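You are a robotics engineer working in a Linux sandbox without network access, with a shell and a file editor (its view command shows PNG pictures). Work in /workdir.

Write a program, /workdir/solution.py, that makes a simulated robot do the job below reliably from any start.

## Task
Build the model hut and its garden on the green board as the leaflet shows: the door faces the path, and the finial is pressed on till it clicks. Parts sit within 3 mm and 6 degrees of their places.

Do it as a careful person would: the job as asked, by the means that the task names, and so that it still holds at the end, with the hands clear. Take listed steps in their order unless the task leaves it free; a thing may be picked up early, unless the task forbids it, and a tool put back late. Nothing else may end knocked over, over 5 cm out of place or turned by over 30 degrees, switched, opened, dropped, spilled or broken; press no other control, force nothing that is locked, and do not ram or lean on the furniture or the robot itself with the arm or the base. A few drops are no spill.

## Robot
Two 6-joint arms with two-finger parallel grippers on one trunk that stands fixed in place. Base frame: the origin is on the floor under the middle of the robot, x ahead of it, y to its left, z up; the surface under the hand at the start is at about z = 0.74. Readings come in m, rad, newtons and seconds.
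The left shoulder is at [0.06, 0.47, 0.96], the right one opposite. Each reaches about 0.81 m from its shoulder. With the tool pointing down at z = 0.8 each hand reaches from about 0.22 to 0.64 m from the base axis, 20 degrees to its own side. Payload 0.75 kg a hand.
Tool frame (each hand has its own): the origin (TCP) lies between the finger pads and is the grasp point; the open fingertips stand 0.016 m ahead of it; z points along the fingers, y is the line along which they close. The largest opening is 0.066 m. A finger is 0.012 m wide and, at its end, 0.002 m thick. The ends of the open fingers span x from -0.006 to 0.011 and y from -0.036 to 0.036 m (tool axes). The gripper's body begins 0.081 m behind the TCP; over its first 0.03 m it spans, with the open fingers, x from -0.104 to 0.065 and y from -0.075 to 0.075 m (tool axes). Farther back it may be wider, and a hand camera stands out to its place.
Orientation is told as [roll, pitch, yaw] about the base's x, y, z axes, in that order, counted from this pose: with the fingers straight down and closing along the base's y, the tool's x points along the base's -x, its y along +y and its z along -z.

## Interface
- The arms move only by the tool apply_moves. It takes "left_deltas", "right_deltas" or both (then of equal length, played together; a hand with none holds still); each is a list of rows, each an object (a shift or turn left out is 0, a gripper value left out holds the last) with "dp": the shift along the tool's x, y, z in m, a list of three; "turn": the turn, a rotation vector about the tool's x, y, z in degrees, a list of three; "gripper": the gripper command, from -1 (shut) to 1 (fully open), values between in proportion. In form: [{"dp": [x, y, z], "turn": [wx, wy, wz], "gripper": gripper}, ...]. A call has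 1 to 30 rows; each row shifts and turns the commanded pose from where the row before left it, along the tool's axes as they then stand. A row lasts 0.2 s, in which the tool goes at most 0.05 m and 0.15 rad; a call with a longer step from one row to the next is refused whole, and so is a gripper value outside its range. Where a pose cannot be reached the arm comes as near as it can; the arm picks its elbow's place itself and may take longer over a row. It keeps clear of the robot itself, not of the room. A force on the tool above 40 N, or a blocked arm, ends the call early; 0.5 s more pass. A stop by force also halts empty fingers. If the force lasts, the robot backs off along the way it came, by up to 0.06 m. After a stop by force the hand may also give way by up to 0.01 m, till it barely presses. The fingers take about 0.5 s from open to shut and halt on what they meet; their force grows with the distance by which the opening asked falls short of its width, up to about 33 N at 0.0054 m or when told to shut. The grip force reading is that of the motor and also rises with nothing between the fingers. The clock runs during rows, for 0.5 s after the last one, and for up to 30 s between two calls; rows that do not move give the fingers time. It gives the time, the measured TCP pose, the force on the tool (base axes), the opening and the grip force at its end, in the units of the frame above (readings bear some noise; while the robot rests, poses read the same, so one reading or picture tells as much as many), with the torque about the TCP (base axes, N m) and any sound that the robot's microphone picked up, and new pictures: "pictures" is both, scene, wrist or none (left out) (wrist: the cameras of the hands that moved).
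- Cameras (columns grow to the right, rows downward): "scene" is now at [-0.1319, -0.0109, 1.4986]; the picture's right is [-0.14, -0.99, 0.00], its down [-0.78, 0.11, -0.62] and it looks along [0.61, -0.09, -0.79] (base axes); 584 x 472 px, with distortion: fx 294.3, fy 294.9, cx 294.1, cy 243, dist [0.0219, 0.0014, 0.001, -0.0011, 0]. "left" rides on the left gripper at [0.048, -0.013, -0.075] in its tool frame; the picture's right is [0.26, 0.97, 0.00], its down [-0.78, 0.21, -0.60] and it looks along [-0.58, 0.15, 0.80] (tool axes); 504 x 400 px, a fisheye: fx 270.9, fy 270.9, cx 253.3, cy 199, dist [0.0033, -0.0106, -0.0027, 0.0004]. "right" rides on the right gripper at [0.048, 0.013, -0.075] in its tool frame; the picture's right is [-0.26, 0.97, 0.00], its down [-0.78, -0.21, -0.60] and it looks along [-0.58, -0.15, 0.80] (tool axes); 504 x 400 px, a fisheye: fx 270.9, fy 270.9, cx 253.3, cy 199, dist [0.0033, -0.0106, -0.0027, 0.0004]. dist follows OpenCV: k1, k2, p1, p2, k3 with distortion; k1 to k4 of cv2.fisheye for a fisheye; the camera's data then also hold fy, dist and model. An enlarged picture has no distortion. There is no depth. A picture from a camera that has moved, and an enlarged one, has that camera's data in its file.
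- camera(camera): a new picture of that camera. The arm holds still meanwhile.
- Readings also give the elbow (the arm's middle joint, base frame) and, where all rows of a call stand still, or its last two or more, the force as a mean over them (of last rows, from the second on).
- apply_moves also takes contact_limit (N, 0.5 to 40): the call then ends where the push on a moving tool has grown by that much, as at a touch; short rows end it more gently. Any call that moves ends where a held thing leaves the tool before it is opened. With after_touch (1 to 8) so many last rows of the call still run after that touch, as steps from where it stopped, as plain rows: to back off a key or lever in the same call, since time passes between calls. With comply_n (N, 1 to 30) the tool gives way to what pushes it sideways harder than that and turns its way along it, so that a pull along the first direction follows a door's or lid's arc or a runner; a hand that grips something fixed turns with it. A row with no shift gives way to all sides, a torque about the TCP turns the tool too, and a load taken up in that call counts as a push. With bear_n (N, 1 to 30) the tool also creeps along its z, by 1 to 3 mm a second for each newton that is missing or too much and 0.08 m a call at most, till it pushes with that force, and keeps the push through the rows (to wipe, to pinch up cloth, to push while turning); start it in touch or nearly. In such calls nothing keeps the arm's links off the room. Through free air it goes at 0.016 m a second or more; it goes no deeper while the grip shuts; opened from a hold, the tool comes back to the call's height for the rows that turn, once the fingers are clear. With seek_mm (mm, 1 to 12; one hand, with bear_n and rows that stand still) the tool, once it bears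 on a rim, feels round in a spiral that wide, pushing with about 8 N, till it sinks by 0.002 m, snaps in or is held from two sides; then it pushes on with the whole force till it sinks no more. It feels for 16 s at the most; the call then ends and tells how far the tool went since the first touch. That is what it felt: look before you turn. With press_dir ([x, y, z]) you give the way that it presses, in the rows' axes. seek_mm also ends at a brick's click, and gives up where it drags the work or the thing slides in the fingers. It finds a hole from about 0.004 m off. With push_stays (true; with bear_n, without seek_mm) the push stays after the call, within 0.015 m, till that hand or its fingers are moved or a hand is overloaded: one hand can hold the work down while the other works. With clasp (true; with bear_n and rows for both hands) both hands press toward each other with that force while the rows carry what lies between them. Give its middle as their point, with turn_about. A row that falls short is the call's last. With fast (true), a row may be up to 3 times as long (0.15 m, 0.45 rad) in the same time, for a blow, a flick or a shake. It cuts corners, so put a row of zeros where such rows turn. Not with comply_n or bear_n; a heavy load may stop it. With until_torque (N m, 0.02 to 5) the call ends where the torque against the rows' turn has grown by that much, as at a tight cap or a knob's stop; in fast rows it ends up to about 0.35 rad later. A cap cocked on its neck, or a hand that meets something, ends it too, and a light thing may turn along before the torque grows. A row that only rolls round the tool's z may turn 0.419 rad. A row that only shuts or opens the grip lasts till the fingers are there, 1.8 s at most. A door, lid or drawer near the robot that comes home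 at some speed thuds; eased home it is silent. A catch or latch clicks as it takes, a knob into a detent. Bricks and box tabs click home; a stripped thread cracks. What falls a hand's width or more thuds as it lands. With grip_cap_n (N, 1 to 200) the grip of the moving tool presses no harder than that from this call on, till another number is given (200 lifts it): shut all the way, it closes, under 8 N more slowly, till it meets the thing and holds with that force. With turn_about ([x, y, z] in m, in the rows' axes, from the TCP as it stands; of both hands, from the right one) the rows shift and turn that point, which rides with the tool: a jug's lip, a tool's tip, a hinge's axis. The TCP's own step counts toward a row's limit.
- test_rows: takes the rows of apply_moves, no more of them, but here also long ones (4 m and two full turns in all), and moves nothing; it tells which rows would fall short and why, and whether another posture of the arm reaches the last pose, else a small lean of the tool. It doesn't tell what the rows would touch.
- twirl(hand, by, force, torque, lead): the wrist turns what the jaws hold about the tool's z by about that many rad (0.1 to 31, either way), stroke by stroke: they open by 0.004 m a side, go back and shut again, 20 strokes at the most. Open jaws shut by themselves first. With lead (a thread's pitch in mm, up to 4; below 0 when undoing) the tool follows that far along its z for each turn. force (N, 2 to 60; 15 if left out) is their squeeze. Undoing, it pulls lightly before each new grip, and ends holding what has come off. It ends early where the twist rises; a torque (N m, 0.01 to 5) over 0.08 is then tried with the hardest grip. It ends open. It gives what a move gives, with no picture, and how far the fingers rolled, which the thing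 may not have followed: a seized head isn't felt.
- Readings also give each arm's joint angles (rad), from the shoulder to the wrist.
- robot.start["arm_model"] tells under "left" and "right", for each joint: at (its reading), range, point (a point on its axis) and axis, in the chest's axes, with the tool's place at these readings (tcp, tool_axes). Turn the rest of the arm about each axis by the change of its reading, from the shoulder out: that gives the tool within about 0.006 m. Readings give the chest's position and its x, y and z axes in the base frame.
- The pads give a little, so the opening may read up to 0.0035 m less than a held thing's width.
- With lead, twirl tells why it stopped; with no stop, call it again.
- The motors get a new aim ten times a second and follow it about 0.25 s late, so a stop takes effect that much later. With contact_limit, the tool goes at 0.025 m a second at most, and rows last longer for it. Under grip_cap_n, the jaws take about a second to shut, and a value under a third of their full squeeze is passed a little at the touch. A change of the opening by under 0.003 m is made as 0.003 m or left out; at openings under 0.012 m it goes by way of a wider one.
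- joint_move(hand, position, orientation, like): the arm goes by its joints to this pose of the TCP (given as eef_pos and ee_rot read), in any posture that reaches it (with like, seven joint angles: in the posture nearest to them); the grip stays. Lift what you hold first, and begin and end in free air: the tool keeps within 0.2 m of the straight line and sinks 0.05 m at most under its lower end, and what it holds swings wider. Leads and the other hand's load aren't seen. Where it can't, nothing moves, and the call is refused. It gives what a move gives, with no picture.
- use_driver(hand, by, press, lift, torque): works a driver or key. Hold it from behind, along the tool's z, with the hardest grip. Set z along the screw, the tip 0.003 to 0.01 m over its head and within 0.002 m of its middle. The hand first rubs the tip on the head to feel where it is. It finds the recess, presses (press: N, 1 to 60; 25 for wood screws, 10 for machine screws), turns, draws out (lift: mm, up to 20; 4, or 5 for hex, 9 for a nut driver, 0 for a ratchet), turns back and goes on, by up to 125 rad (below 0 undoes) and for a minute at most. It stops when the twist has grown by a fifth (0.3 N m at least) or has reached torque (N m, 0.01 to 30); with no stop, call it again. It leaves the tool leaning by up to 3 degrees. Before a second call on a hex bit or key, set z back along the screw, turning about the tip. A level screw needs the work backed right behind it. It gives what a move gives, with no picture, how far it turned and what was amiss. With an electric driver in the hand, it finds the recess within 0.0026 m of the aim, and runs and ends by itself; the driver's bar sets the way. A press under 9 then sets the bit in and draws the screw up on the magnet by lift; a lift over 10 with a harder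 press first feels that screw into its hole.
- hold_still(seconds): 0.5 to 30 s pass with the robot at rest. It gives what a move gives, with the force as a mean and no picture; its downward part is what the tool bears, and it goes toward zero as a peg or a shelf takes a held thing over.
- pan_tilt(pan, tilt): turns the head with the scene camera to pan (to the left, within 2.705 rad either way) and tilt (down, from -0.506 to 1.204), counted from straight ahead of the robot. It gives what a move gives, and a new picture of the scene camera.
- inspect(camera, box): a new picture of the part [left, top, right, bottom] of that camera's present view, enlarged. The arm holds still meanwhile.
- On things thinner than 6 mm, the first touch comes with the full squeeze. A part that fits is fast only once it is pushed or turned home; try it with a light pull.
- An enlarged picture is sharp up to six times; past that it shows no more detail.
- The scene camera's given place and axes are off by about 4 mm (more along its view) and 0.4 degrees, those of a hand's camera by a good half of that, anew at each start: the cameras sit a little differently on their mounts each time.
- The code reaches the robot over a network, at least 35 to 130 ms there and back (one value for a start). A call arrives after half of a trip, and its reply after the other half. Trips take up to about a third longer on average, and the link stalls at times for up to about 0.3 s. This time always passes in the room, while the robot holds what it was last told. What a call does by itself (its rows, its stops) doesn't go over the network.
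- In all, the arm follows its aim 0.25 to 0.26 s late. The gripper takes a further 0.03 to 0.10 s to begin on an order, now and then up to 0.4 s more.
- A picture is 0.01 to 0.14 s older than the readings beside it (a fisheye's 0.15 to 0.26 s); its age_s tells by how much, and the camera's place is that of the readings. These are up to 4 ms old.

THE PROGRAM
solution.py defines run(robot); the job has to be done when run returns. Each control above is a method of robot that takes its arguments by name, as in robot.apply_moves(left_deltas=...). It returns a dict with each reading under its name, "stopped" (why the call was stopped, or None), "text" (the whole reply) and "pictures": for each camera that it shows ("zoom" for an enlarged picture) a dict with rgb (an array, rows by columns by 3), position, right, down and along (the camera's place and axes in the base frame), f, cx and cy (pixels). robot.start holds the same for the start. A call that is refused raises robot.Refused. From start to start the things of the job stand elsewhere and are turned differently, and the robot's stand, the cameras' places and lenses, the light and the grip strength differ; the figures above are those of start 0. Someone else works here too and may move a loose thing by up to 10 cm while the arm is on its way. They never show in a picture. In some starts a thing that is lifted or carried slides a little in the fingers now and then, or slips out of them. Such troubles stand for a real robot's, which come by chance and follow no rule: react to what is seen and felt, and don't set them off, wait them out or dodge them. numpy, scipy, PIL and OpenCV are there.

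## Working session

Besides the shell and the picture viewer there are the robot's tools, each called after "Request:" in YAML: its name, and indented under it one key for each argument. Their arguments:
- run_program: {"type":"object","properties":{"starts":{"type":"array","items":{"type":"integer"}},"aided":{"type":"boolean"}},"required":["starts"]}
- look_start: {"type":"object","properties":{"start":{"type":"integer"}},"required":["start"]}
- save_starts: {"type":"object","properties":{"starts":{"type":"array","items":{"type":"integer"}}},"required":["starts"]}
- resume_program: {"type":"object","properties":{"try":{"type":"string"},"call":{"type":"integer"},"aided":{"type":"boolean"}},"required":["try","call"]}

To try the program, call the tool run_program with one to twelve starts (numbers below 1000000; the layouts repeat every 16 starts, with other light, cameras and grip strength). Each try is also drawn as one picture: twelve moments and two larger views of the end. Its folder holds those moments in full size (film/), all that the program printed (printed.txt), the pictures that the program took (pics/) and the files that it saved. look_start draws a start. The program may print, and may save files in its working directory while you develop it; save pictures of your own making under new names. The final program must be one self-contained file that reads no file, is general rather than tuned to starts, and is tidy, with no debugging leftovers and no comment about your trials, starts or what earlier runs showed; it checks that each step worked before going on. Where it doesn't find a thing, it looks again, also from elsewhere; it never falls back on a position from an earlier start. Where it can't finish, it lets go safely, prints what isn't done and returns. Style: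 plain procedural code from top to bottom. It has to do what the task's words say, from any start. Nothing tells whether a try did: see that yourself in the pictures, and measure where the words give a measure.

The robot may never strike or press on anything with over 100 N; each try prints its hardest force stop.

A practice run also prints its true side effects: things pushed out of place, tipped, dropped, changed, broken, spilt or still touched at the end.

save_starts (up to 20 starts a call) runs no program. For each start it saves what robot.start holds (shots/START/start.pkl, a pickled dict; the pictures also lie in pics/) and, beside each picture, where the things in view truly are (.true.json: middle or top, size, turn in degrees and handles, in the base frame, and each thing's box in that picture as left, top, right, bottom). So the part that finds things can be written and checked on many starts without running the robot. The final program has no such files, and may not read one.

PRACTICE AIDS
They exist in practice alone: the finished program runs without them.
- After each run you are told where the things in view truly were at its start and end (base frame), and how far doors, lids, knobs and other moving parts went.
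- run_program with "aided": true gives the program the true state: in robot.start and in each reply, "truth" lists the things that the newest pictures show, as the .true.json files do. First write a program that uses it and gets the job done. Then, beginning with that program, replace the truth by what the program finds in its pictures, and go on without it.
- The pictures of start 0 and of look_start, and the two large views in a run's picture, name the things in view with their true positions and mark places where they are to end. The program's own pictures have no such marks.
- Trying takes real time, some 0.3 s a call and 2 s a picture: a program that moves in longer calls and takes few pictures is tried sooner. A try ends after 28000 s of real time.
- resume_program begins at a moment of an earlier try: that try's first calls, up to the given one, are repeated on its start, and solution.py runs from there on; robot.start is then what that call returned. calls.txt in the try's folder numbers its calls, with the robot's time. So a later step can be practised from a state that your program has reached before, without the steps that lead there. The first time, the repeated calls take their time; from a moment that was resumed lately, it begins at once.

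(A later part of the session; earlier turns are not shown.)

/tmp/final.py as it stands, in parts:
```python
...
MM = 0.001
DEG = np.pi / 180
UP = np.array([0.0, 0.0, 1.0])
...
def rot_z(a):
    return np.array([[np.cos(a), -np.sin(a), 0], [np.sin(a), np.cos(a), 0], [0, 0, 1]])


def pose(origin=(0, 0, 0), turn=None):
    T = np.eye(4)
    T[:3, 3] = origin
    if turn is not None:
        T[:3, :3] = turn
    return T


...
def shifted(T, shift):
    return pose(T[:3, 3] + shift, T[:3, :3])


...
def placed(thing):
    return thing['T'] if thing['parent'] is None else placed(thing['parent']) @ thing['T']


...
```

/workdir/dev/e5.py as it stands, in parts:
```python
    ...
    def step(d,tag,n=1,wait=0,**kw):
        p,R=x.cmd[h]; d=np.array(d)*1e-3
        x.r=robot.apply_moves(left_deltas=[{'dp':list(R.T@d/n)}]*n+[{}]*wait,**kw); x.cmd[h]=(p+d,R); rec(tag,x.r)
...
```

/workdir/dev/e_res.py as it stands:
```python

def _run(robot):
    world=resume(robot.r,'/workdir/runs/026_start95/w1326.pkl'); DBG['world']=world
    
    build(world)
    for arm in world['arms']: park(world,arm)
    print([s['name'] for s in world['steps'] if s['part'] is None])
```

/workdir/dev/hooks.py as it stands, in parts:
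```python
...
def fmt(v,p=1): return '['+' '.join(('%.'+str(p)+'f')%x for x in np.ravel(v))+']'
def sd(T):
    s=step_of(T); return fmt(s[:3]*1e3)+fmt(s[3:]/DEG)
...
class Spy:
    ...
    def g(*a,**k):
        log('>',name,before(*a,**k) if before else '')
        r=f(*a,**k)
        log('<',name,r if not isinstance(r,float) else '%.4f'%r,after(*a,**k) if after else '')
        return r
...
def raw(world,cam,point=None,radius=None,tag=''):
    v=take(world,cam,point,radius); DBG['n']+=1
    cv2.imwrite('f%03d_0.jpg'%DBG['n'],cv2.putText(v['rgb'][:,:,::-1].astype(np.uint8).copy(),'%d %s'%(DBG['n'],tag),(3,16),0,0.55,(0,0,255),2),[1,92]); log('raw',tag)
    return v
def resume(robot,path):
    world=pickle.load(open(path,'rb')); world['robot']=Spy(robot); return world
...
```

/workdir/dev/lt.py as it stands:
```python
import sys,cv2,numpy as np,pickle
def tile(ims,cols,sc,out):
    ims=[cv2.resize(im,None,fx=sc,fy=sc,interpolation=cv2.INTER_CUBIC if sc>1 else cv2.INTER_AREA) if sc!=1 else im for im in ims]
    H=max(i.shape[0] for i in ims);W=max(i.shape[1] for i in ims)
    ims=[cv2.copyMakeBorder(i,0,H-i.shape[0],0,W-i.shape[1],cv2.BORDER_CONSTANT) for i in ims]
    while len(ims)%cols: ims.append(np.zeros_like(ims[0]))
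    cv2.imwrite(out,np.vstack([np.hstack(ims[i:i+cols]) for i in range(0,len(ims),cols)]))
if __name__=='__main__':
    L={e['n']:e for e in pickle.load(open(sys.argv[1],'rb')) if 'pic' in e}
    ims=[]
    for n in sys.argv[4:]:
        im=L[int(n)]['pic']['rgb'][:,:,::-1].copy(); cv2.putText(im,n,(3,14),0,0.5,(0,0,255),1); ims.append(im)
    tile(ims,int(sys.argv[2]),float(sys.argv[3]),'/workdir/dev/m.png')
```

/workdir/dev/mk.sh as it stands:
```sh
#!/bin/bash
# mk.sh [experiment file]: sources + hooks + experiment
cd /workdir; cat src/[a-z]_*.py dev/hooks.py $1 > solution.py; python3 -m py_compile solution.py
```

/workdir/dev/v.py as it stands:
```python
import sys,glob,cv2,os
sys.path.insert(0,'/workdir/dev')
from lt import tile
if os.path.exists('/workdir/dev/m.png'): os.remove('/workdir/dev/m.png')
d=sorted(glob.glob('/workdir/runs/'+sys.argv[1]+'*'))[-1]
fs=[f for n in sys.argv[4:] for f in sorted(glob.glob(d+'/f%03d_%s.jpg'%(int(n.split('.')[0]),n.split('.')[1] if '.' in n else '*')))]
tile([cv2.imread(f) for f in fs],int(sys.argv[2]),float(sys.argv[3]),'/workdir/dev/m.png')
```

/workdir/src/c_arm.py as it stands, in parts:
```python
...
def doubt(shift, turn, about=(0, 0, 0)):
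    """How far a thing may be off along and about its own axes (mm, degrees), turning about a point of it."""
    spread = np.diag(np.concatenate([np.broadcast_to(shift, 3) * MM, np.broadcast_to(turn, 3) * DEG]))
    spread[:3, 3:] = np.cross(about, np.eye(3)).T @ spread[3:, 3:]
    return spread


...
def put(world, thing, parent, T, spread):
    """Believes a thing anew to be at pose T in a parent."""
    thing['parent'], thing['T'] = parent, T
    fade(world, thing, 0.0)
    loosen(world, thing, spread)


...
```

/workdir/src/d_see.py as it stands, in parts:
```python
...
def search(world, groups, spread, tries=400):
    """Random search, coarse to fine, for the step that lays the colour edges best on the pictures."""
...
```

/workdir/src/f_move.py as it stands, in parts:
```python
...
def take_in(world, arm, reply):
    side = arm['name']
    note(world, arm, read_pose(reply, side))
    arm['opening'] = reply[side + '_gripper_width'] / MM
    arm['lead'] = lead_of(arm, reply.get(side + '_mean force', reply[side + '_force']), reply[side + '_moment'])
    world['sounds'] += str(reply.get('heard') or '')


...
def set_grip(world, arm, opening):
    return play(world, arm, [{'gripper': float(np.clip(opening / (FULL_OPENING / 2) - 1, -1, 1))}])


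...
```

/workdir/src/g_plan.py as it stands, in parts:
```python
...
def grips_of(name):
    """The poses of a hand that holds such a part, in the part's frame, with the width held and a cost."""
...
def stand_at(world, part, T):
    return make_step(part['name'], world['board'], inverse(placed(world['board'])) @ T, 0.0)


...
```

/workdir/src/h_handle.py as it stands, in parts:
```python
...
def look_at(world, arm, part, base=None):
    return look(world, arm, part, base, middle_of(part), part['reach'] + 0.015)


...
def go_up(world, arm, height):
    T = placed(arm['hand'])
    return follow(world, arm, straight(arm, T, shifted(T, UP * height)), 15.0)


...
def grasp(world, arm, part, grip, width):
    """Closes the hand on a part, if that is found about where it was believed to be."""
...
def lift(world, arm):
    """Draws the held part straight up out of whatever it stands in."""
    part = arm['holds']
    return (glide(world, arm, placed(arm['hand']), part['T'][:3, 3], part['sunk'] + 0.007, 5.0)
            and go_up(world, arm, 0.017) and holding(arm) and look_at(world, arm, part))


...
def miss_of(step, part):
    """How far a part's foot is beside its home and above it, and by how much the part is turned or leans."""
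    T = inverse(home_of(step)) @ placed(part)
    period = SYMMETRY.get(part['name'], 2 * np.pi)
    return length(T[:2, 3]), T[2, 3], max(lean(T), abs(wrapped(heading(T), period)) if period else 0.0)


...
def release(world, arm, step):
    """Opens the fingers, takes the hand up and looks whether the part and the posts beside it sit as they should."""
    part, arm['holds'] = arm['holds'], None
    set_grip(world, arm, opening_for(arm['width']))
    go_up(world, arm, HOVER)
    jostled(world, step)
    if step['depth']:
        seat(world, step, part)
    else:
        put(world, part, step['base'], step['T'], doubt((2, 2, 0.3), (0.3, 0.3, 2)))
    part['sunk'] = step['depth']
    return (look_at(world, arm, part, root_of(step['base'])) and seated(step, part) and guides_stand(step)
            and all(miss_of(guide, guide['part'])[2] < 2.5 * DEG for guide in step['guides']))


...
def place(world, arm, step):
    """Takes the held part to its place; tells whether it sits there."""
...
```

```bash
cd /workdir && python3 dev/v.py 031_start2000 3 1.0 77.0 78.1 79.1 80.0 80.1 80.2
```

```text
(no output)
```

View /workdir/dev/m.png

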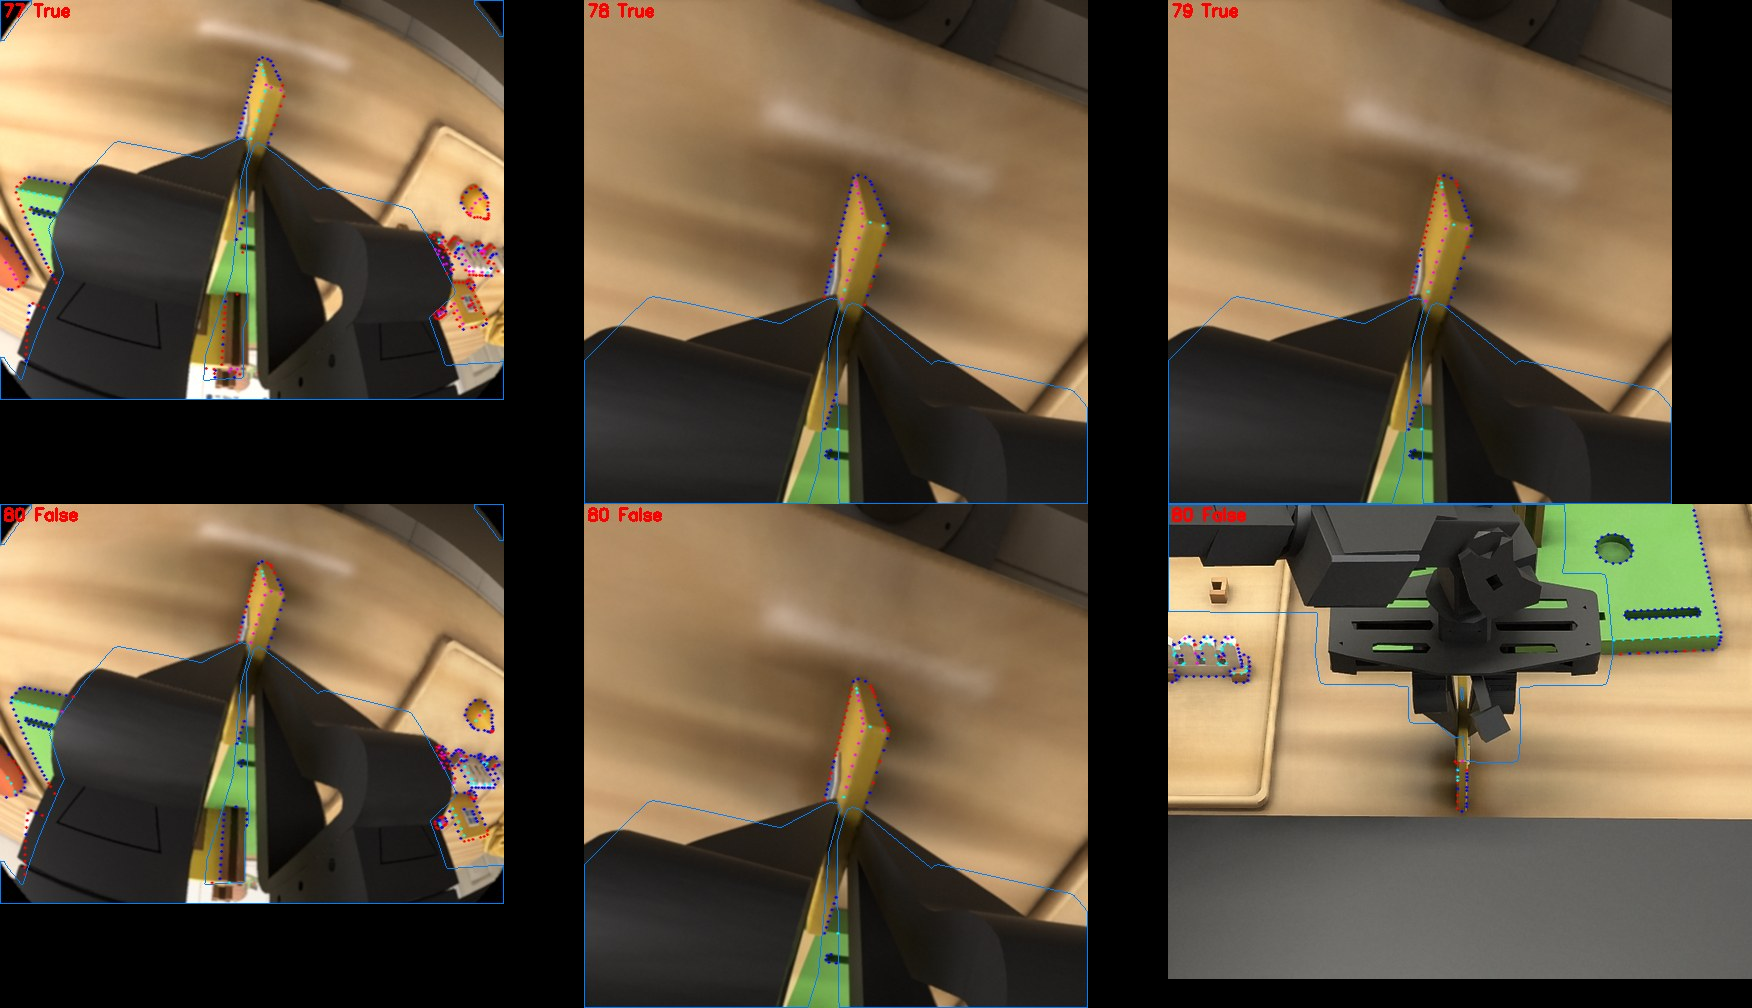

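```bash
cd /workdir && python3 dev/v.py 031_start2000 3 0.9 81.0 81.1 81.2 111.0 112.1 115.1; awk '$1>=77 && $1<=81' runs/031_start2000/log.txt | cut -c1-200; grep -nE "^(39[7-9]|40[0-2]) " -A14 runs/031_start2000/texts.txt | grep -E "apply|left_eef|left_ee_rot|left_force|left_grip|heard|stopped" | cut -c1-150
```

```text
77 c393 t609 fit ['l', 'l', 's'] True 0.4s window wall 0.76/119 [-0.3 0.1 -0.1][0.1 0.1 0.0] board 0.76/133 [-0.1 -0.1 -0.0][0.0 0.0 0.0] | window w=0.08/26 fence=0.32/17 finial=0.27/28
77 c393 t609 > sink [1.3 -0.0 8.4][0.0 0.1 -0.1]
77 c394 t612   cr [-1.3 0.0 -3.0] ()  left [-0.5 1.2 -1.9] sl [-0.7 0.9 1.2 0.5 -0.8 0.1] w4.8
77 c395 t613   cr [-0.5 1.2 -3.0] ()  left [0.1 -0.3 0.5] sl [-0.4 0.9 1.4 1.0 -0.9 0.2] w4.8
77 c396 t615   cr [0.1 -0.3 -2.0] ()  left [0.1 -0.2 0.3] sl [-0.1 1.0 1.1 1.0 -0.9 0.3] w4.8
77 c397 t616   cr [0.1 -0.2 -2.0] ()  left [0.4 -0.1 -1.0] sl [-0.1 1.3 1.5 2.1 -0.9 -0.1] w4.8
77 c397 t616 < sink 0.0005 [-0.4 0.1 0.5][-0.3 -0.0 0.3]
78 c400 t616 fit ['l', 'l', 's'] True 0.5s window wall 0.65/103 [-0.2 -0.1 -0.1][-0.0 0.2 0.0] |
79 c400 t616 fit ['l', 'l', 's'] True 0.6s window wall 0.55/97 [-0.1 -0.9 -0.2][-0.6 -0.2 0.1] |
80 c400 t616 fit ['l', 'l', 's'] False 0.6s window wall 0.48/100 [0.0 0.0 0.0][0.0 0.0 0.0] |
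81 c405 t623 fit ['l', 'l', 's'] False 0.6s window wall 0.09/139 [0.0 0.0 0.0][0.0 0.0 0.0] board 0.58/349 [0.0 0.0 0.0][0.0 0.0 0.0] | window w=0.09/139
5145:397 apply_moves t: 616.5
5146-left_eef_pos: [0.2598, -0.0027, 0.8118]
5147-left_ee_rot: [0.032, -0.035, -0.047]
5148-left_force: [0.2, 0.7, 6.7]
5151-left_gripper_width: 0.0048
5171:401 apply_moves t: 620.4
5172-left_eef_pos: [0.2595, -0.0024, 0.8096]
5173-left_ee_rot: [0.035, -0.033, -0.047]
5174-left_force: [-2.0, 3.4, 3.1]
5177-left_gripper_width: 0.0218
5194:402 apply_moves t: 623.0
5195-left_eef_pos: [0.2604, -0.0023, 0.8457]
5196-left_ee_rot: [0.037, -0.035, -0.045]
5197-left_force: [0.5, -1.2, -8.4]
5200-left_gripper_width: 0.0218
```

View /workdir/dev/m.png

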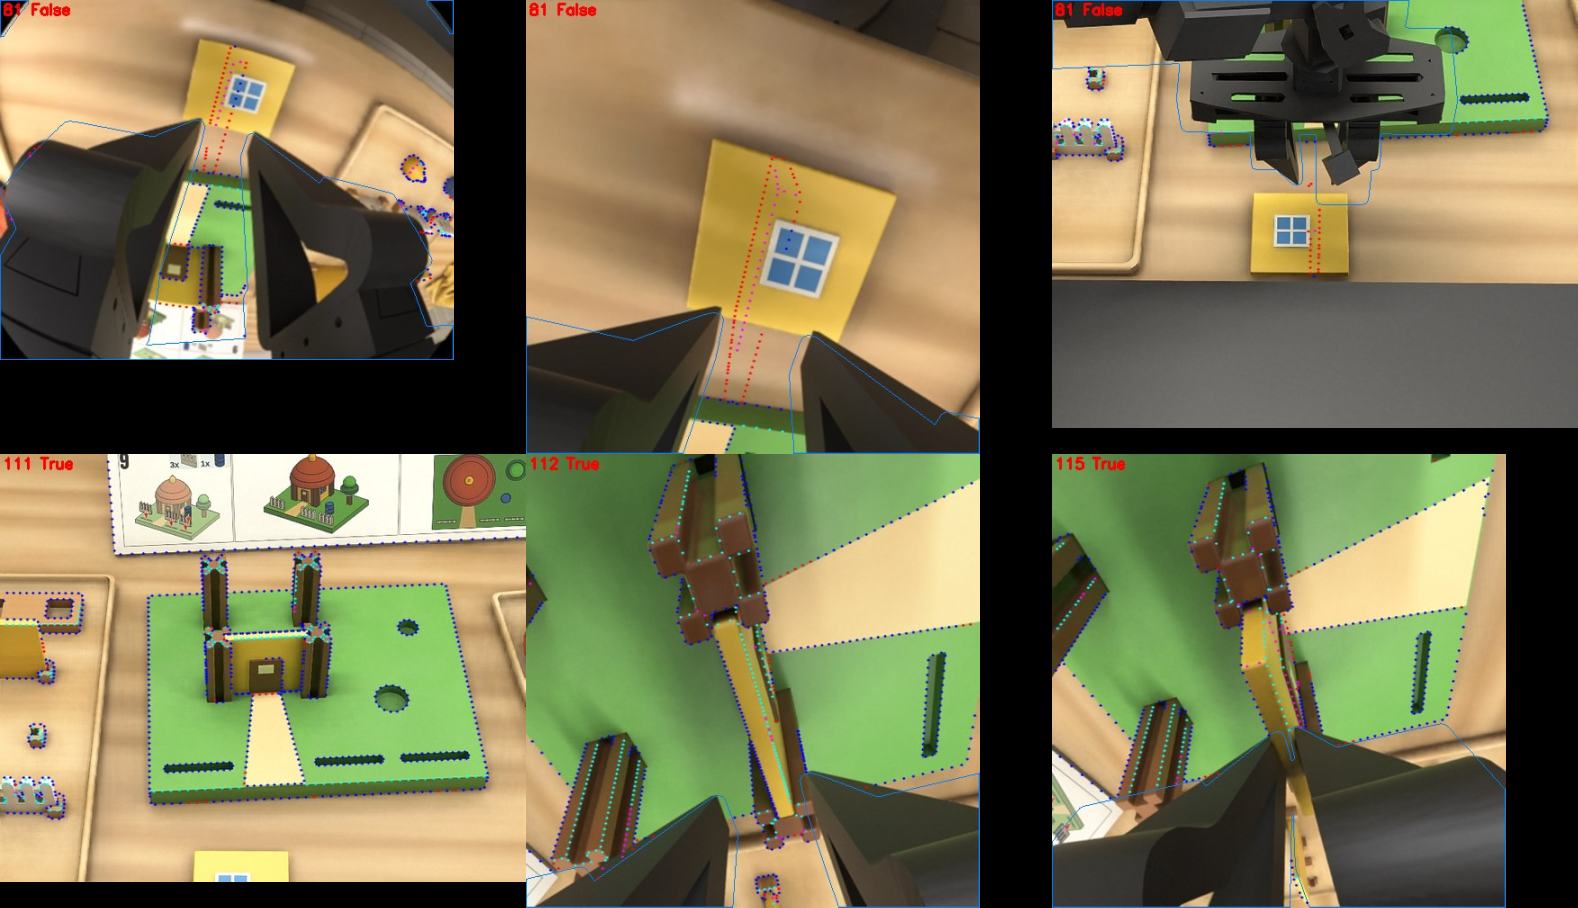

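```bash
cd /workdir && cat dev/res.sh; ls dev | head -60; cat > dev/e_rel.py <<'E'
def run(robot):
    world=resume(robot,'/workdir/runs/031_start2000/w364.pkl')
    arm=world['arms'][0]; take_in(world,arm,world['robot'].hold_still(seconds=0.5))
    P=np.array([0.262,-0.005,0.77])
    def shot(tag):
        raw(world,arm['camera'],P,0.05,tag); raw(world,world['head'],P,0.06,tag)
    shot('before')
    set_grip(world,arm,22.0); shot('open')
    go_up(world,arm,0.008); shot('up8')
    go_up(world,arm,0.027); shot('up35')
E
dev/mk.sh dev/e_rel.py
```

```text
#!/bin/bash
# res.sh try call [extra python run before build]
cd /workdir; cat > dev/e_res.py <<F

def _run(robot):
    world=resume(robot.r,'/workdir/runs/$1/w$2.pkl'); DBG['world']=world
    $3
    build(world)
    for arm in world['arms']: park(world,arm)
    print([s['name'] for s in world['steps'] if s['part'] is None])
F
dev/mk.sh dev/e_res.py
a1.py
a10.py
a11.py
a12.py
a13.py
a2.py
a3.py
a4.py
a5.py
a6.py
a7.py
a8.py
a9.py
ba.py
c1.py
dv.py
e10.py
e11.py
e12.py
e13.py
e14.py
e15.py
e16.py
e2.py
e3.py
e4.py
e5.py
e6.py
e7.py
e8.py
e9.py
e_res.py
hooks.py
lint.py
lt.py
m.png
m10.png
m2.png
m8.png
mk.sh
mont.py
p1.py
p2.py
p3.py
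p4.py
p5.py
p6.py
p7.py
par1.pkl
poses.pkl
prof.py
r1.py
r2.py
r3.py
res.sh
s.py
t1.py
t10.py
t11.py
t12.py
```

Request:
resume_program:
  try: "031_start2000"
  call: 400

```text
start 2000: the program ran to its end; ended at 625 s after 12 calls; force stops 0; side effects: none; picture: runs/032_start2000/film.png
truly, at the start (base frame, m): green garden board middle [0.44, -0.047, 0.75], turned -86.0 degrees; grooved corner post middle [0.52, 0.345, 0.784], turned -90.0 degrees; grooved corner post middle [0.52, 0.285, 0.784], turned -90.0 degrees; grooved corner post middle [0.52, 0.225, 0.784], turned -90.0 degrees; grooved corner post middle [0.52, 0.165, 0.784], turned -90.0 degrees; plain wall panel middle [0.455, 0.2, 0.779], turned -90.0 degrees; window wall panel middle [0.39, 0.31, 0.779], turned -90.0 degrees; window wall panel middle [0.455, 0.31, 0.779], turned -90.0 degrees; door wall panel middle [0.39, 0.2, 0.779], turned -90.0 degrees; large roof tier middle [0.476, -0.301, 0.765], turned -83.0 degrees; medium roof tier middle [0.312, -0.317, 0.761], turned -83.0 degrees; small roof tier middle [0.296, -0.456, 0.763], turned -83.0 degrees; tree trunk middle [0.538, -0.434, 0.791], turned -83.0 degrees; wide tree crown middle [0.406, -0.452, 0.756], turned -83.0 degrees; small tree crown middle [0.482, -0.441, 0.758], turned -83.0 degrees; rain barrel middle [0.27, 0.31, 0.765], turned -90.0 degrees
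truly, at the end (base frame, m): green garden board middle [0.44, -0.047, 0.75], turned -86.0 degrees; grooved corner post middle [0.427, 0.025, 0.79], turned -87.0 degrees; grooved corner post middle [0.503, 0.03, 0.79], turned 3.0 degrees; grooved corner post middle [0.432, -0.051, 0.79], turned -86.0 degrees; grooved corner post middle [0.508, -0.046, 0.79], turned -176.0 degrees; plain wall panel middle [0.454, 0.2, 0.779], turned -90.0 degrees; window wall panel middle [0.389, 0.31, 0.779], turned -90.0 degrees; window wall panel middle [0.257, -0.004, 0.775], turned -180.0 degrees; door wall panel middle [0.43, -0.012, 0.795], turned -86.0 degrees; large roof tier middle [0.476, -0.301, 0.765], turned -83.0 degrees; medium roof tier middle [0.312, -0.317, 0.761], turned -83.0 degrees; small roof tier middle [0.296, -0.456, 0.763], turned -83.0 degrees; tree trunk middle [0.538, -0.434, 0.791], turned -83.0 degrees; wide tree crown middle [0.406, -0.452, 0.756], turned -83.0 degrees; small tree crown middle [0.482, -0.441, 0.758], turned -83.0 degrees; rain barrel middle [0.269, 0.31, 0.765], turned -90.0 degrees
```

```bash
cd /workdir && sed -n 398,405p runs/031_start2000/calls.txt | cut -c1-400; cat > dev/e_rel.py <<'E'
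def run(robot):
    world=resume(robot,'/workdir/runs/031_start2000/w364.pkl')
    arm=world['arms'][0]; take_in(world,arm,robot.start)
    P=np.array([0.262,-0.005,0.77])
    def shot(tag):
        raw(world,arm['camera'],P,0.05,tag); raw(world,world['head'],P,0.06,tag)
    shot('opened')
    take_in(world,arm,world['robot'].hold_still(seconds=1.0)); shot('1 s on')
    go_up(world,arm,0.008); shot('up8')
E
dev/mk.sh dev/e_rel.py
```

```text
398 616.6 s camera
399 616.7 s inspect
400 616.9 s inspect
401 620.4 s apply_moves
402 623.0 s apply_moves
403 623.1 s camera
404 623.2 s inspect
405 623.4 s inspect
```

Request:
resume_program:
  try: "031_start2000"
  call: 401

```text
start 2000: the program ran to its end; ended at 625 s after 8 calls; force stops 0; side effects: hut wall b is still touched; picture: runs/033_start2000/film.png
truly, at the start (base frame, m): green garden board middle [0.44, -0.047, 0.75], turned -86.0 degrees; grooved corner post middle [0.52, 0.345, 0.784], turned -90.0 degrees; grooved corner post middle [0.52, 0.285, 0.784], turned -90.0 degrees; grooved corner post middle [0.52, 0.225, 0.784], turned -90.0 degrees; grooved corner post middle [0.52, 0.165, 0.784], turned -90.0 degrees; plain wall panel middle [0.455, 0.2, 0.779], turned -90.0 degrees; window wall panel middle [0.39, 0.31, 0.779], turned -90.0 degrees; window wall panel middle [0.455, 0.31, 0.779], turned -90.0 degrees; door wall panel middle [0.39, 0.2, 0.779], turned -90.0 degrees; large roof tier middle [0.476, -0.301, 0.765], turned -83.0 degrees; medium roof tier middle [0.312, -0.317, 0.761], turned -83.0 degrees; small roof tier middle [0.296, -0.456, 0.763], turned -83.0 degrees; tree trunk middle [0.538, -0.434, 0.791], turned -83.0 degrees; wide tree crown middle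 [0.406, -0.452, 0.756], turned -83.0 degrees; small tree crown middle [0.482, -0.441, 0.758], turned -83.0 degrees; rain barrel middle [0.27, 0.31, 0.765], turned -90.0 degrees
truly, at the end (base frame, m): green garden board middle [0.44, -0.047, 0.75], turned -86.0 degrees; grooved corner post middle [0.427, 0.025, 0.79], turned -87.0 degrees; grooved corner post middle [0.503, 0.03, 0.79], turned 3.0 degrees; grooved corner post middle [0.432, -0.051, 0.79], turned -86.0 degrees; grooved corner post middle [0.508, -0.046, 0.79], turned -176.0 degrees; plain wall panel middle [0.454, 0.2, 0.779], turned -90.0 degrees; window wall panel middle [0.389, 0.31, 0.779], turned -90.0 degrees; window wall panel middle [0.257, 0.0, 0.775], turned -180.0 degrees; door wall panel middle [0.43, -0.012, 0.795], turned -86.0 degrees; large roof tier middle [0.476, -0.301, 0.765], turned -83.0 degrees; medium roof tier middle [0.312, -0.317, 0.761], turned -83.0 degrees; small roof tier middle [0.296, -0.456, 0.763], turned -83.0 degrees; tree trunk middle [0.538, -0.434, 0.791], turned -83.0 degrees; wide tree crown middle [0.406, -0.452, 0.756], turned -83.0 degrees; small tree crown middle [0.482, -0.441, 0.758], turned -83.0 degrees; rain barrel middle [0.269, 0.31, 0.765], turned -90.0 degrees
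```

```bash
cd /workdir && python3 dev/v.py 033_start2000 3 0.8 1.0 3.0 5.0 2.0 4.0 6.0
```

```text
(no output)
```

View /workdir/dev/m.png

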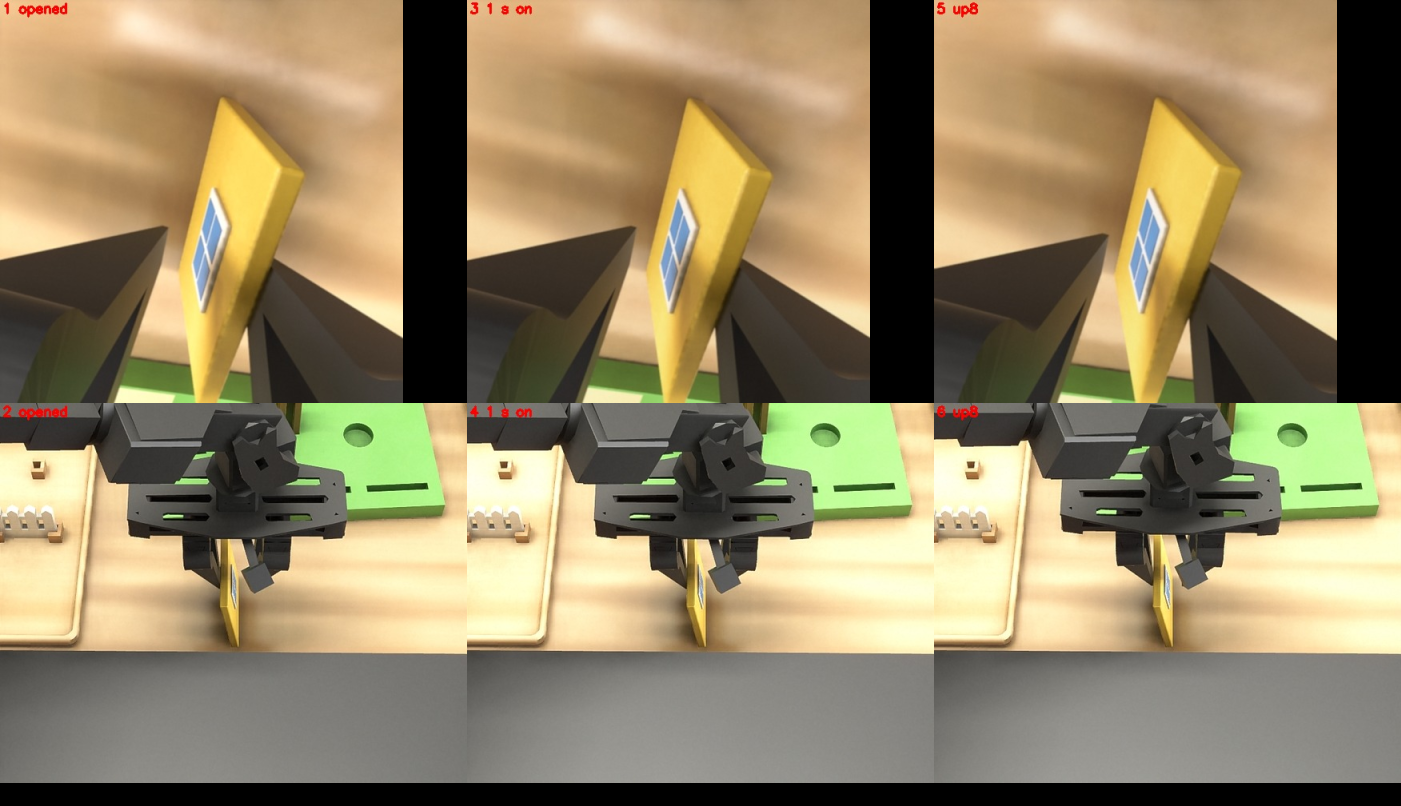

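```bash
cd /workdir && python3 - <<'E'
def sub(f,a,b):
    s=open('src/'+f).read()
    assert s.count(a)==1,(f,a,s.count(a))
    open('src/'+f,'w').write(s.replace(a,b))
sub('h_handle.py','''    """Opens the fingers, takes the hand up and looks whether the part and the posts beside it sit as they should."""
    part, arm['holds'] = arm['holds'], None
''','''    """Opens the fingers, takes the hand up and looks whether the part and the posts beside it sit as they should.
    A part that stands free first settles between fingers that are too close for it to tip over."""
    part, arm['holds'] = arm['holds'], None
    if not step['depth']:
        set_grip(world, arm, arm['width'] + 3.0)
''')
E
cat > dev/e_rel.py <<'E'
def run(robot):
    world=resume(robot,'/workdir/runs/031_start2000/w364.pkl')
    arm=world['arms'][0]; take_in(world,arm,robot.start)
    P=np.array([0.262,-0.005,0.77])
    def shot(tag):
        raw(world,arm['camera'],P,0.05,tag+' %.1f'%arm['opening'])
    set_grip(world,arm,9.0); shot('cage')
    set_grip(world,arm,22.0); shot('open')
    go_up(world,arm,0.035); shot('up')
    part=[p for p in world['parts'] if p['name']=='window wall'][0]
    put(world,part,None,pose((0.262,-0.004,0.74),rot_z(np.pi)),doubt((3,3,0.3),(0.3,0.3,3)))
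    arm['width']=6
    print(look_at(world,arm,part),sd(placed(part)))
    T=pose((0.275,0.0,0.74),rot_z(np.pi))
    grip=[g for g,w,c in grips_of('window wall') if abs(g[2,0])<0.01 and (placed(part)@g)[0,0]<0][0]
    _sg=set_grip
    for k in range(14):
        if not (grasp(world,arm,part,grip,6) and lift(world,arm)): print('grasp fail',k); break
        st=stand_at(world,part,shifted(pose((0.275,0.02*(k%3-1),0.74),rot_z(np.pi+0.3*(k%2))),-UP*0.0007*(k%4)))
        ok=place(world,arm,st); print(k,ok,fmt(np.array(miss_of(st,part))/(MM,MM,DEG)))
        if not ok: break
E
dev/mk.sh dev/e_rel.py
```

```text
(no output)
```

Request:
resume_program:
  try: "031_start2000"
  call: 401

```text
start 2000: the program ran to its end; ended at 1103 s after 412 calls; force stops 0; side effects: none; picture: runs/034_start2000/film.png
truly, at the start (base frame, m): green garden board middle [0.44, -0.047, 0.75], turned -86.0 degrees; grooved corner post middle [0.52, 0.345, 0.784], turned -90.0 degrees; grooved corner post middle [0.52, 0.285, 0.784], turned -90.0 degrees; grooved corner post middle [0.52, 0.225, 0.784], turned -90.0 degrees; grooved corner post middle [0.52, 0.165, 0.784], turned -90.0 degrees; plain wall panel middle [0.455, 0.2, 0.779], turned -90.0 degrees; window wall panel middle [0.39, 0.31, 0.779], turned -90.0 degrees; window wall panel middle [0.455, 0.31, 0.779], turned -90.0 degrees; door wall panel middle [0.39, 0.2, 0.779], turned -90.0 degrees; large roof tier middle [0.476, -0.301, 0.765], turned -83.0 degrees; medium roof tier middle [0.312, -0.317, 0.761], turned -83.0 degrees; small roof tier middle [0.296, -0.456, 0.763], turned -83.0 degrees; tree trunk middle [0.538, -0.434, 0.791], turned -83.0 degrees; wide tree crown middle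 [0.406, -0.452, 0.756], turned -83.0 degrees; small tree crown middle [0.482, -0.441, 0.758], turned -83.0 degrees; rain barrel middle [0.27, 0.31, 0.765], turned -90.0 degrees
truly, at the end (base frame, m): green garden board middle [0.44, -0.047, 0.75], turned -86.0 degrees; grooved corner post middle [0.427, 0.025, 0.79], turned -87.0 degrees; grooved corner post middle [0.503, 0.03, 0.79], turned 3.0 degrees; grooved corner post middle [0.432, -0.051, 0.79], turned -86.0 degrees; grooved corner post middle [0.508, -0.046, 0.79], turned -176.0 degrees; plain wall panel middle [0.454, 0.2, 0.779], turned -90.0 degrees; window wall panel middle [0.389, 0.31, 0.779], turned -90.0 degrees; window wall panel middle [0.27, -0.002, 0.744], turned 180.0 degrees; door wall panel middle [0.43, -0.012, 0.795], turned -86.0 degrees; large roof tier middle [0.476, -0.301, 0.765], turned -83.0 degrees; medium roof tier middle [0.312, -0.317, 0.761], turned -83.0 degrees; small roof tier middle [0.296, -0.456, 0.763], turned -83.0 degrees; tree trunk middle [0.538, -0.434, 0.791], turned -83.0 degrees; wide tree crown middle [0.406, -0.452, 0.756], turned -83.0 degrees; small tree crown middle [0.482, -0.441, 0.758], turned -83.0 degrees; rain barrel middle [0.269, 0.31, 0.765], turned -90.0 degrees
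True [262.4 -5.2 740.0][0.0 -0.0 -179.8]
0 True [0.7 0.0 0.2]
1 True [0.3 0.0 0.1]
2 True [1.7 0.0 0.1]
3 True [1.0 0.1 0.4]
4 True [0.0 -0.0 0.1]
5 True [0.9 0.0 0.5]
6 True [0.7 0.0 0.4]
7 True [0.8 0.0 0.4]
8 False [0.0 0.0 0.0]
```

```bash
cd /workdir && python3 dev/v.py 034_start2000 3 0.8 1.0 2.0 3.0; grep -h "left_gripper_width" runs/034_start2000/texts.txt | uniq | head -12 | tr '\n' ' '
```

```text
left_gripper_width: 0.0097 left_gripper_width: 0.0218 left_gripper_width: 0.0048 left_gripper_width: 0.0097 left_gripper_width: 0.0216 left_gripper_width: 0.0048 left_gripper_width: 0.0097 left_gripper_width: 0.0216 left_gripper_width: 0.0048 left_gripper_width: 0.0097 left_gripper_width: 0.0218 left_gripper_width: 0.0048 
```

View /workdir/dev/m.png

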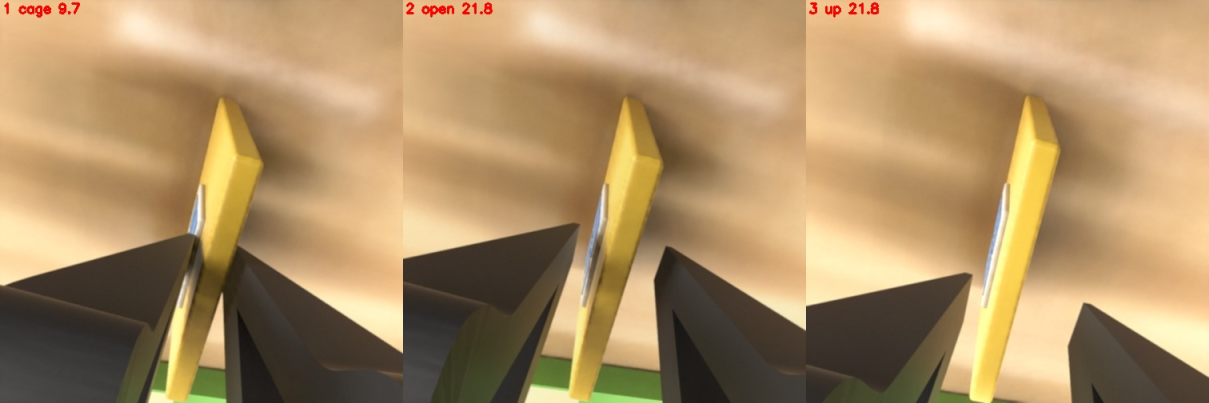

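```bash
cd /workdir && tail -22 runs/034_start2000/log.txt | cut -c1-180; python3 - <<'E'
import re
t=open('/workdir/runs/034_start2000/texts.txt').read()
calls=re.split(r'\n(?=\d+ \w+ )',t)
prev=None
for c in calls:
    if 'apply_moves' not in c[:20]: continue
    g=lambda k:re.search(k+r': (.*)',c).group(1)
    w=float(g('left_gripper_width'))
    row=(c.split()[0],g('left_eef_pos'),g('left_ee_rot'),g('left_force'),w)
    if prev and (0.009<w<0.011): print(*prev); print(*row)
    elif prev and 0.009<prev[-1]<0.011: print(*row); print()
    prev=row
E
```

```text
119 c389 t1077 > place window wall via
120 c393 t1080 fit ['l', 'l', 's'] True 0.5s window wall 0.79/111 [0.2 -0.1 0.5][-0.1 0.1 0.0] board 0.96/183 [-0.0 -0.1 -0.0][-0.0 -0.0 -0.0] | leaflet=0.26/22
120 c393 t1080 > line_up [-0.8 0.6 28.1][-0.0 0.1 0.0]
120 c394 t1083 < line_up True [1.5 -0.5 11.9][-0.0 -0.3 -0.2]
121 c397 t1083 fit ['l', 'l', 's'] True 0.4s window wall 0.73/111 [-0.1 0.1 -0.3][0.0 0.0 0.0] board 0.95/171 [-0.0 0.0 -0.0][-0.0 -0.0 0.0] | leaflet=0.24/21
122 c397 t1083 fit ['l', 'l', 's'] True 0.5s window wall 0.72/111 [-0.1 0.1 -0.4][0.0 -0.3 0.1] board 0.95/171 [-0.0 0.0 -0.0][-0.0 -0.0 0.0] | leaflet=0.24/21
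123 c397 t1083 fit ['l', 'l', 's'] True 0.5s window wall 0.59/109 [0.0 -0.6 0.1][-0.4 -0.4 1.0] board 0.95/171 [-0.0 0.0 -0.0][-0.0 -0.0 0.0] | leaflet=0.24/21
123 c397 t1083 > sink [2.2 -0.2 11.1][-0.1 -0.4 -0.1]
123 c398 t1086   cr [-2.2 0.2 -3.0] ()  left [-0.4 -0.5 1.0] sl [-0.6 1.0 -0.2 0.7 -0.5 -0.0] w4.8
123 c399 t1088   cr [-0.4 -0.5 -3.0] ()  left [-0.4 -0.5 -0.5] sl [-0.7 1.0 -0.1 0.7 -0.9 0.3] w4.8
123 c400 t1090   cr [-0.4 -0.5 -2.0] ()  left [0.5 1.1 -0.4] sl [-0.8 1.0 0.3 0.5 -0.9 0.4] w4.8
123 c401 t1091   cr [0.5 1.1 -1.0] ()  left [0.6 0.6 0.2] sl [0.1 0.6 1.2 0.5 -1.0 0.5] w4.8
123 c402 t1093   cr [0.6 0.6 -1.0] ()  left [-0.7 0.1 -0.5] sl [0.8 0.7 1.3 1.0 -0.9 0.4] w4.8
123 c403 t1094   cr [-0.7 0.1 -1.3] (0.0,)  left [-0.8 -0.1 -0.6] sl [-0.0 0.7 1.4 0.8 -0.9 0.4] w4.8
123 c403 t1094 < sink 0.0006 [0.8 0.1 0.6][0.0 -0.3 0.1]
124 c406 t1094 fit ['l', 'l', 's'] True 0.4s window wall 0.68/100 [0.1 -0.1 0.3][-0.0 -0.1 0.0] | leaflet=0.16/19
125 c406 t1094 fit ['l', 'l', 's'] True 0.5s window wall 0.58/97 [-0.2 -0.8 -0.4][-0.5 0.4 0.3] | leaflet=0.16/19
126 c406 t1094 fit ['l', 'l', 's'] True 0.5s window wall 0.53/99 [-0.1 -1.9 -0.8][-1.5 -0.6 0.8] | leaflet=0.16/19
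127 c412 t1102 fit ['l', 'l', 's'] False 0.5s window wall 0.17/157 [0.0 0.0 0.0][0.0 0.0 0.0] board 0.63/413 [0.0 0.0 0.0][0.0 0.0 0.0] | window w=0.17/157
128 c412 t1102 fit ['l', 'l', 's'] False 0.6s window wall 0.17/153 [0.0 0.0 0.0][0.0 0.0 0.0] board 0.64/410 [0.0 0.0 0.0][0.0 0.0 0.0] | window w=0.17/153
129 c412 t1102 fit ['l', 'l', 's'] False 0.6s window wall 0.26/123 [0.0 0.0 0.0][0.0 0.0 0.0] board 0.70/380 [0.0 0.0 0.0][0.0 0.0 0.0] | window w=0.26/123
129 c412 t1102 < place False [0.0 0.0 0.0]
3 [0.2592, -0.0012, 0.8081] [0.042, -0.03, -0.047] [-4.0, 12.1, 1.3] 0.0218

41 [0.2721, -0.0175, 0.8121] [0.042, -0.025, -0.052] [-0.7, 2.7, 3.7] 0.0048
45 [0.2721, -0.0178, 0.8109] [0.037, -0.028, -0.053] [1.8, -5.1, 2.7] 0.0097
46 [0.2725, -0.0173, 0.8105] [0.04, -0.03, -0.054] [0.1, -0.1, 2.0] 0.0216

81 [0.2714, 0.0022, 0.8111] [0.023, -0.042, 0.251] [3.1, -7.1, 4.8] 0.0048
85 [0.2718, 0.0028, 0.8109] [0.024, -0.045, 0.251] [0.6, -0.6, 2.7] 0.0097
86 [0.2712, 0.0034, 0.8106] [0.026, -0.042, 0.251] [-2.5, 5.3, 2.2] 0.0216

129 [0.2737, 0.0216, 0.8112] [0.044, -0.03, -0.052] [-5.4, 14.8, 4.3] 0.0048
133 [0.2714, 0.0194, 0.8102] [0.04, -0.032, -0.052] [-1.6, 3.7, 3.9] 0.0097
134 [0.2702, 0.019, 0.8101] [0.038, -0.026, -0.05] [-2.5, 3.6, 2.6] 0.0218

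179 [0.2748, -0.0182, 0.8103] [0.033, -0.04, 0.246] [7.0, -15.8, 5.2] 0.0048
183 [0.2741, -0.0164, 0.8077] [0.035, -0.04, 0.246] [4.0, -9.4, 0.4] 0.0097
184 [0.274, -0.0164, 0.8076] [0.035, -0.04, 0.246] [0.0, 1.0, -0.7] 0.0218

220 [0.2709, 0.0021, 0.8098] [0.042, -0.017, -0.051] [-6.6, 13.1, 2.0] 0.0048
224 [0.2717, 0.0018, 0.8096] [0.042, -0.018, -0.049] [-4.0, 7.4, 2.2] 0.0097
225 [0.2718, 0.0016, 0.8097] [0.04, -0.017, -0.049] [-5.6, 11.6, 1.9] 0.0216

266 [0.2743, 0.0213, 0.812] [0.028, -0.042, 0.255] [2.0, -1.9, 2.4] 0.0048
270 [0.2729, 0.021, 0.8119] [0.028, -0.036, 0.257] [0.7, -2.4, 1.3] 0.0097
271 [0.273, 0.0219, 0.8118] [0.032, -0.039, 0.257] [-2.4, 5.5, 1.2] 0.0218

306 [0.2716, -0.0178, 0.8113] [0.038, -0.034, -0.054] [-0.6, 0.5, 5.5] 0.0048
310 [0.272, -0.0175, 0.8109] [0.04, -0.037, -0.045] [0.8, 0.8, 3.4] 0.0097
311 [0.2724, -0.017, 0.8101] [0.044, -0.039, -0.045] [-2.5, 8.6, 2.1] 0.0216

361 [0.2733, 0.0015, 0.8094] [0.03, -0.04, 0.258] [6.2, -12.1, 6.2] 0.0048
365 [0.27, 0.0001, 0.8092] [0.028, -0.039, 0.253] [1.5, -1.4, 2.3] 0.0097
366 [0.2695, 0.0003, 0.8088] [0.03, -0.036, 0.253] [0.5, -0.6, 2.2] 0.0218

403 [0.272, 0.0226, 0.8106] [0.038, -0.037, -0.053] [1.8, -3.9, 3.5] 0.0048
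407 [0.2719, 0.0233, 0.8099] [0.042, -0.039, -0.053] [1.4, -1.0, 2.5] 0.0097
408 [0.2712, 0.0227, 0.8093] [0.038, -0.033, -0.052] [0.7, -2.9, 2.7] 0.0216
```

```bash
cd /workdir && python3 dev/v.py 034_start2000 3 0.9 124.1 124.2 127.1 127.2 121.1 121.2; python3 - <<'E'
import re
t=open('/workdir/runs/034_start2000/texts.txt').read()
calls=re.split(r'\n(?=\d+ \w+ )',t)
for c in calls:
    if c.split()[0] in('409',): print(c[:700])
E
```

```text
409 apply_moves t: 1102.5
left_eef_pos: [0.2719, 0.0233, 0.8438]
left_ee_rot: [0.04, -0.037, -0.051]
left_force: [0.0, -1.0, -7.5]
left_mean force: [0.01, -0.35, -7.87]
left_moment: [-0.23, -0.15, -0.03]
left_gripper_width: 0.0216
left_grasp_force: 0.1
left_joint angles: [1.148, 0.63, 0.0, 1.367, -0.056, 1.164, 1.121]
left_elbow: [0.1519, 0.2649, 1.167]
right_eef_pos: [0.2874, -0.5439, 1.0777]
right_ee_rot: [0.077, 0.005, 0.021]
right_force: [-0.5, 0.9, -0.7]
right_mean force: [-0.07, 0.25, -0.05]
right_moment: [0.02, -0.04, 0.02]
right_gripper_width: 0.0361
right_grasp_force: 0.1
right_joint angles: [-0.372, -0.374, 0.0, 1.89, 0.07, 1.66, -0.387]
right_elbow: [0.0099, -0.4499, 1.2609]
left 
```

View /workdir/dev/m.png

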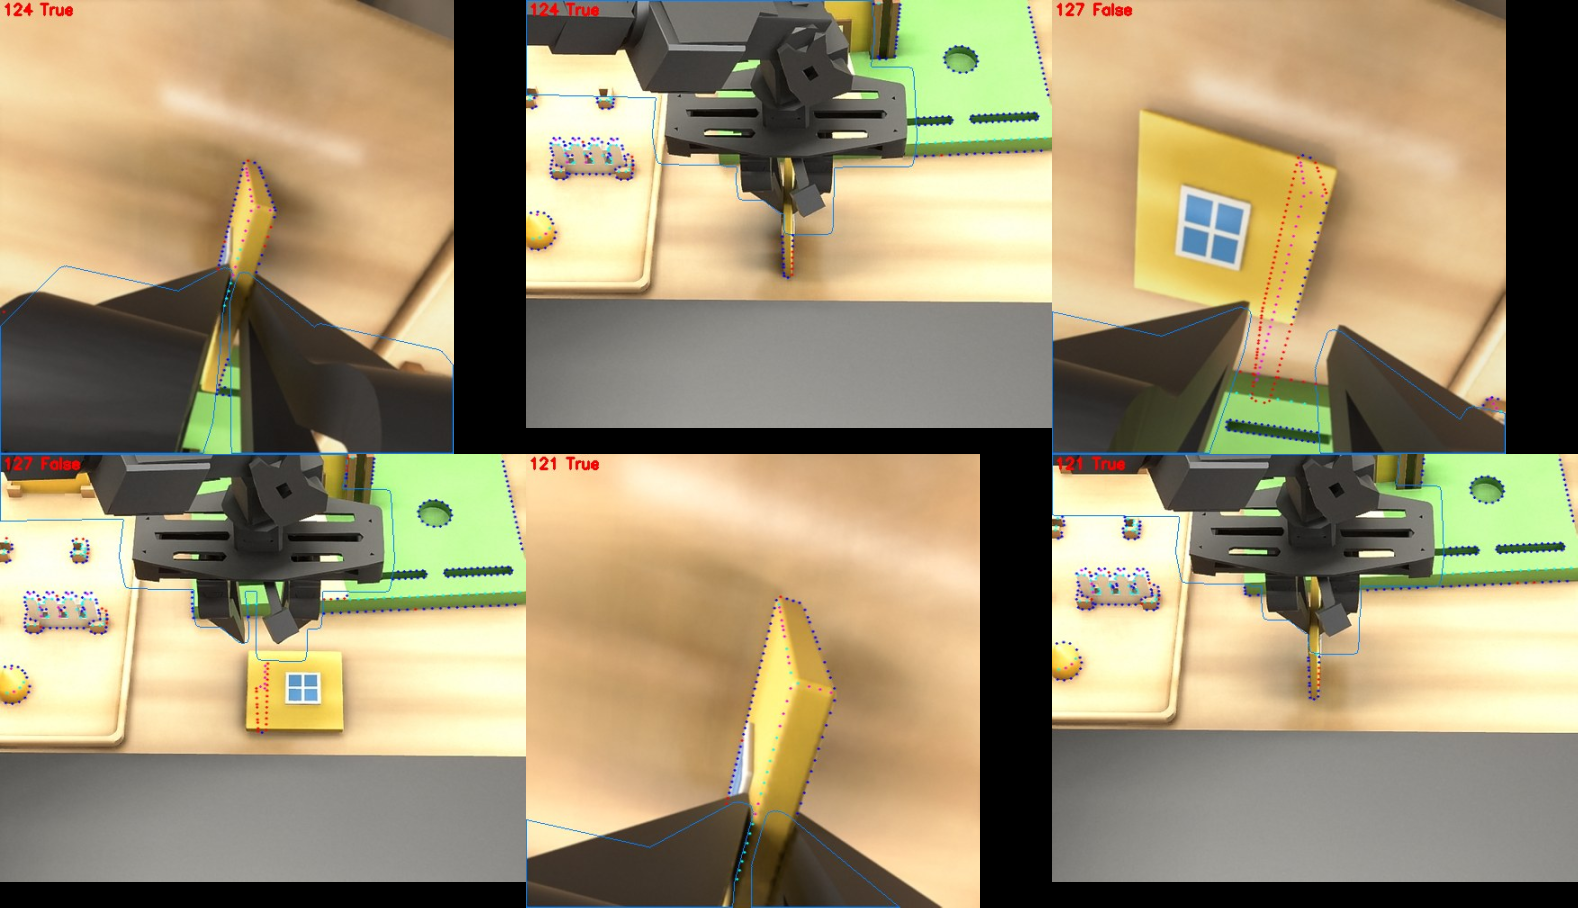

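```bash
cd /workdir && tail -8 runs/034_start2000/calls.txt; cat > dev/e_rel.py <<'E'
def run(robot):
    world=resume(robot,'/workdir/runs/031_start2000/w364.pkl')
    arm=world['arms'][0]; take_in(world,arm,robot.start)
    P=np.array([0.275,0.02,0.77])
    def shot(tag):
        raw(world,arm['camera'],P,0.05,tag+' %.1f'%arm['opening']); raw(world,world['head'],P,0.06,tag)
    shot('now')
    take_in(world,arm,world['robot'].hold_still(seconds=1.0)); shot('1 s on')
E
dev/mk.sh dev/e_rel.py
```

```text
806 1094.7 s inspect
807 1094.8 s inspect
808 1098.1 s apply_moves
809 1099.9 s apply_moves
810 1102.5 s apply_moves
811 1102.6 s camera
812 1102.7 s inspect
813 1102.8 s inspect
```

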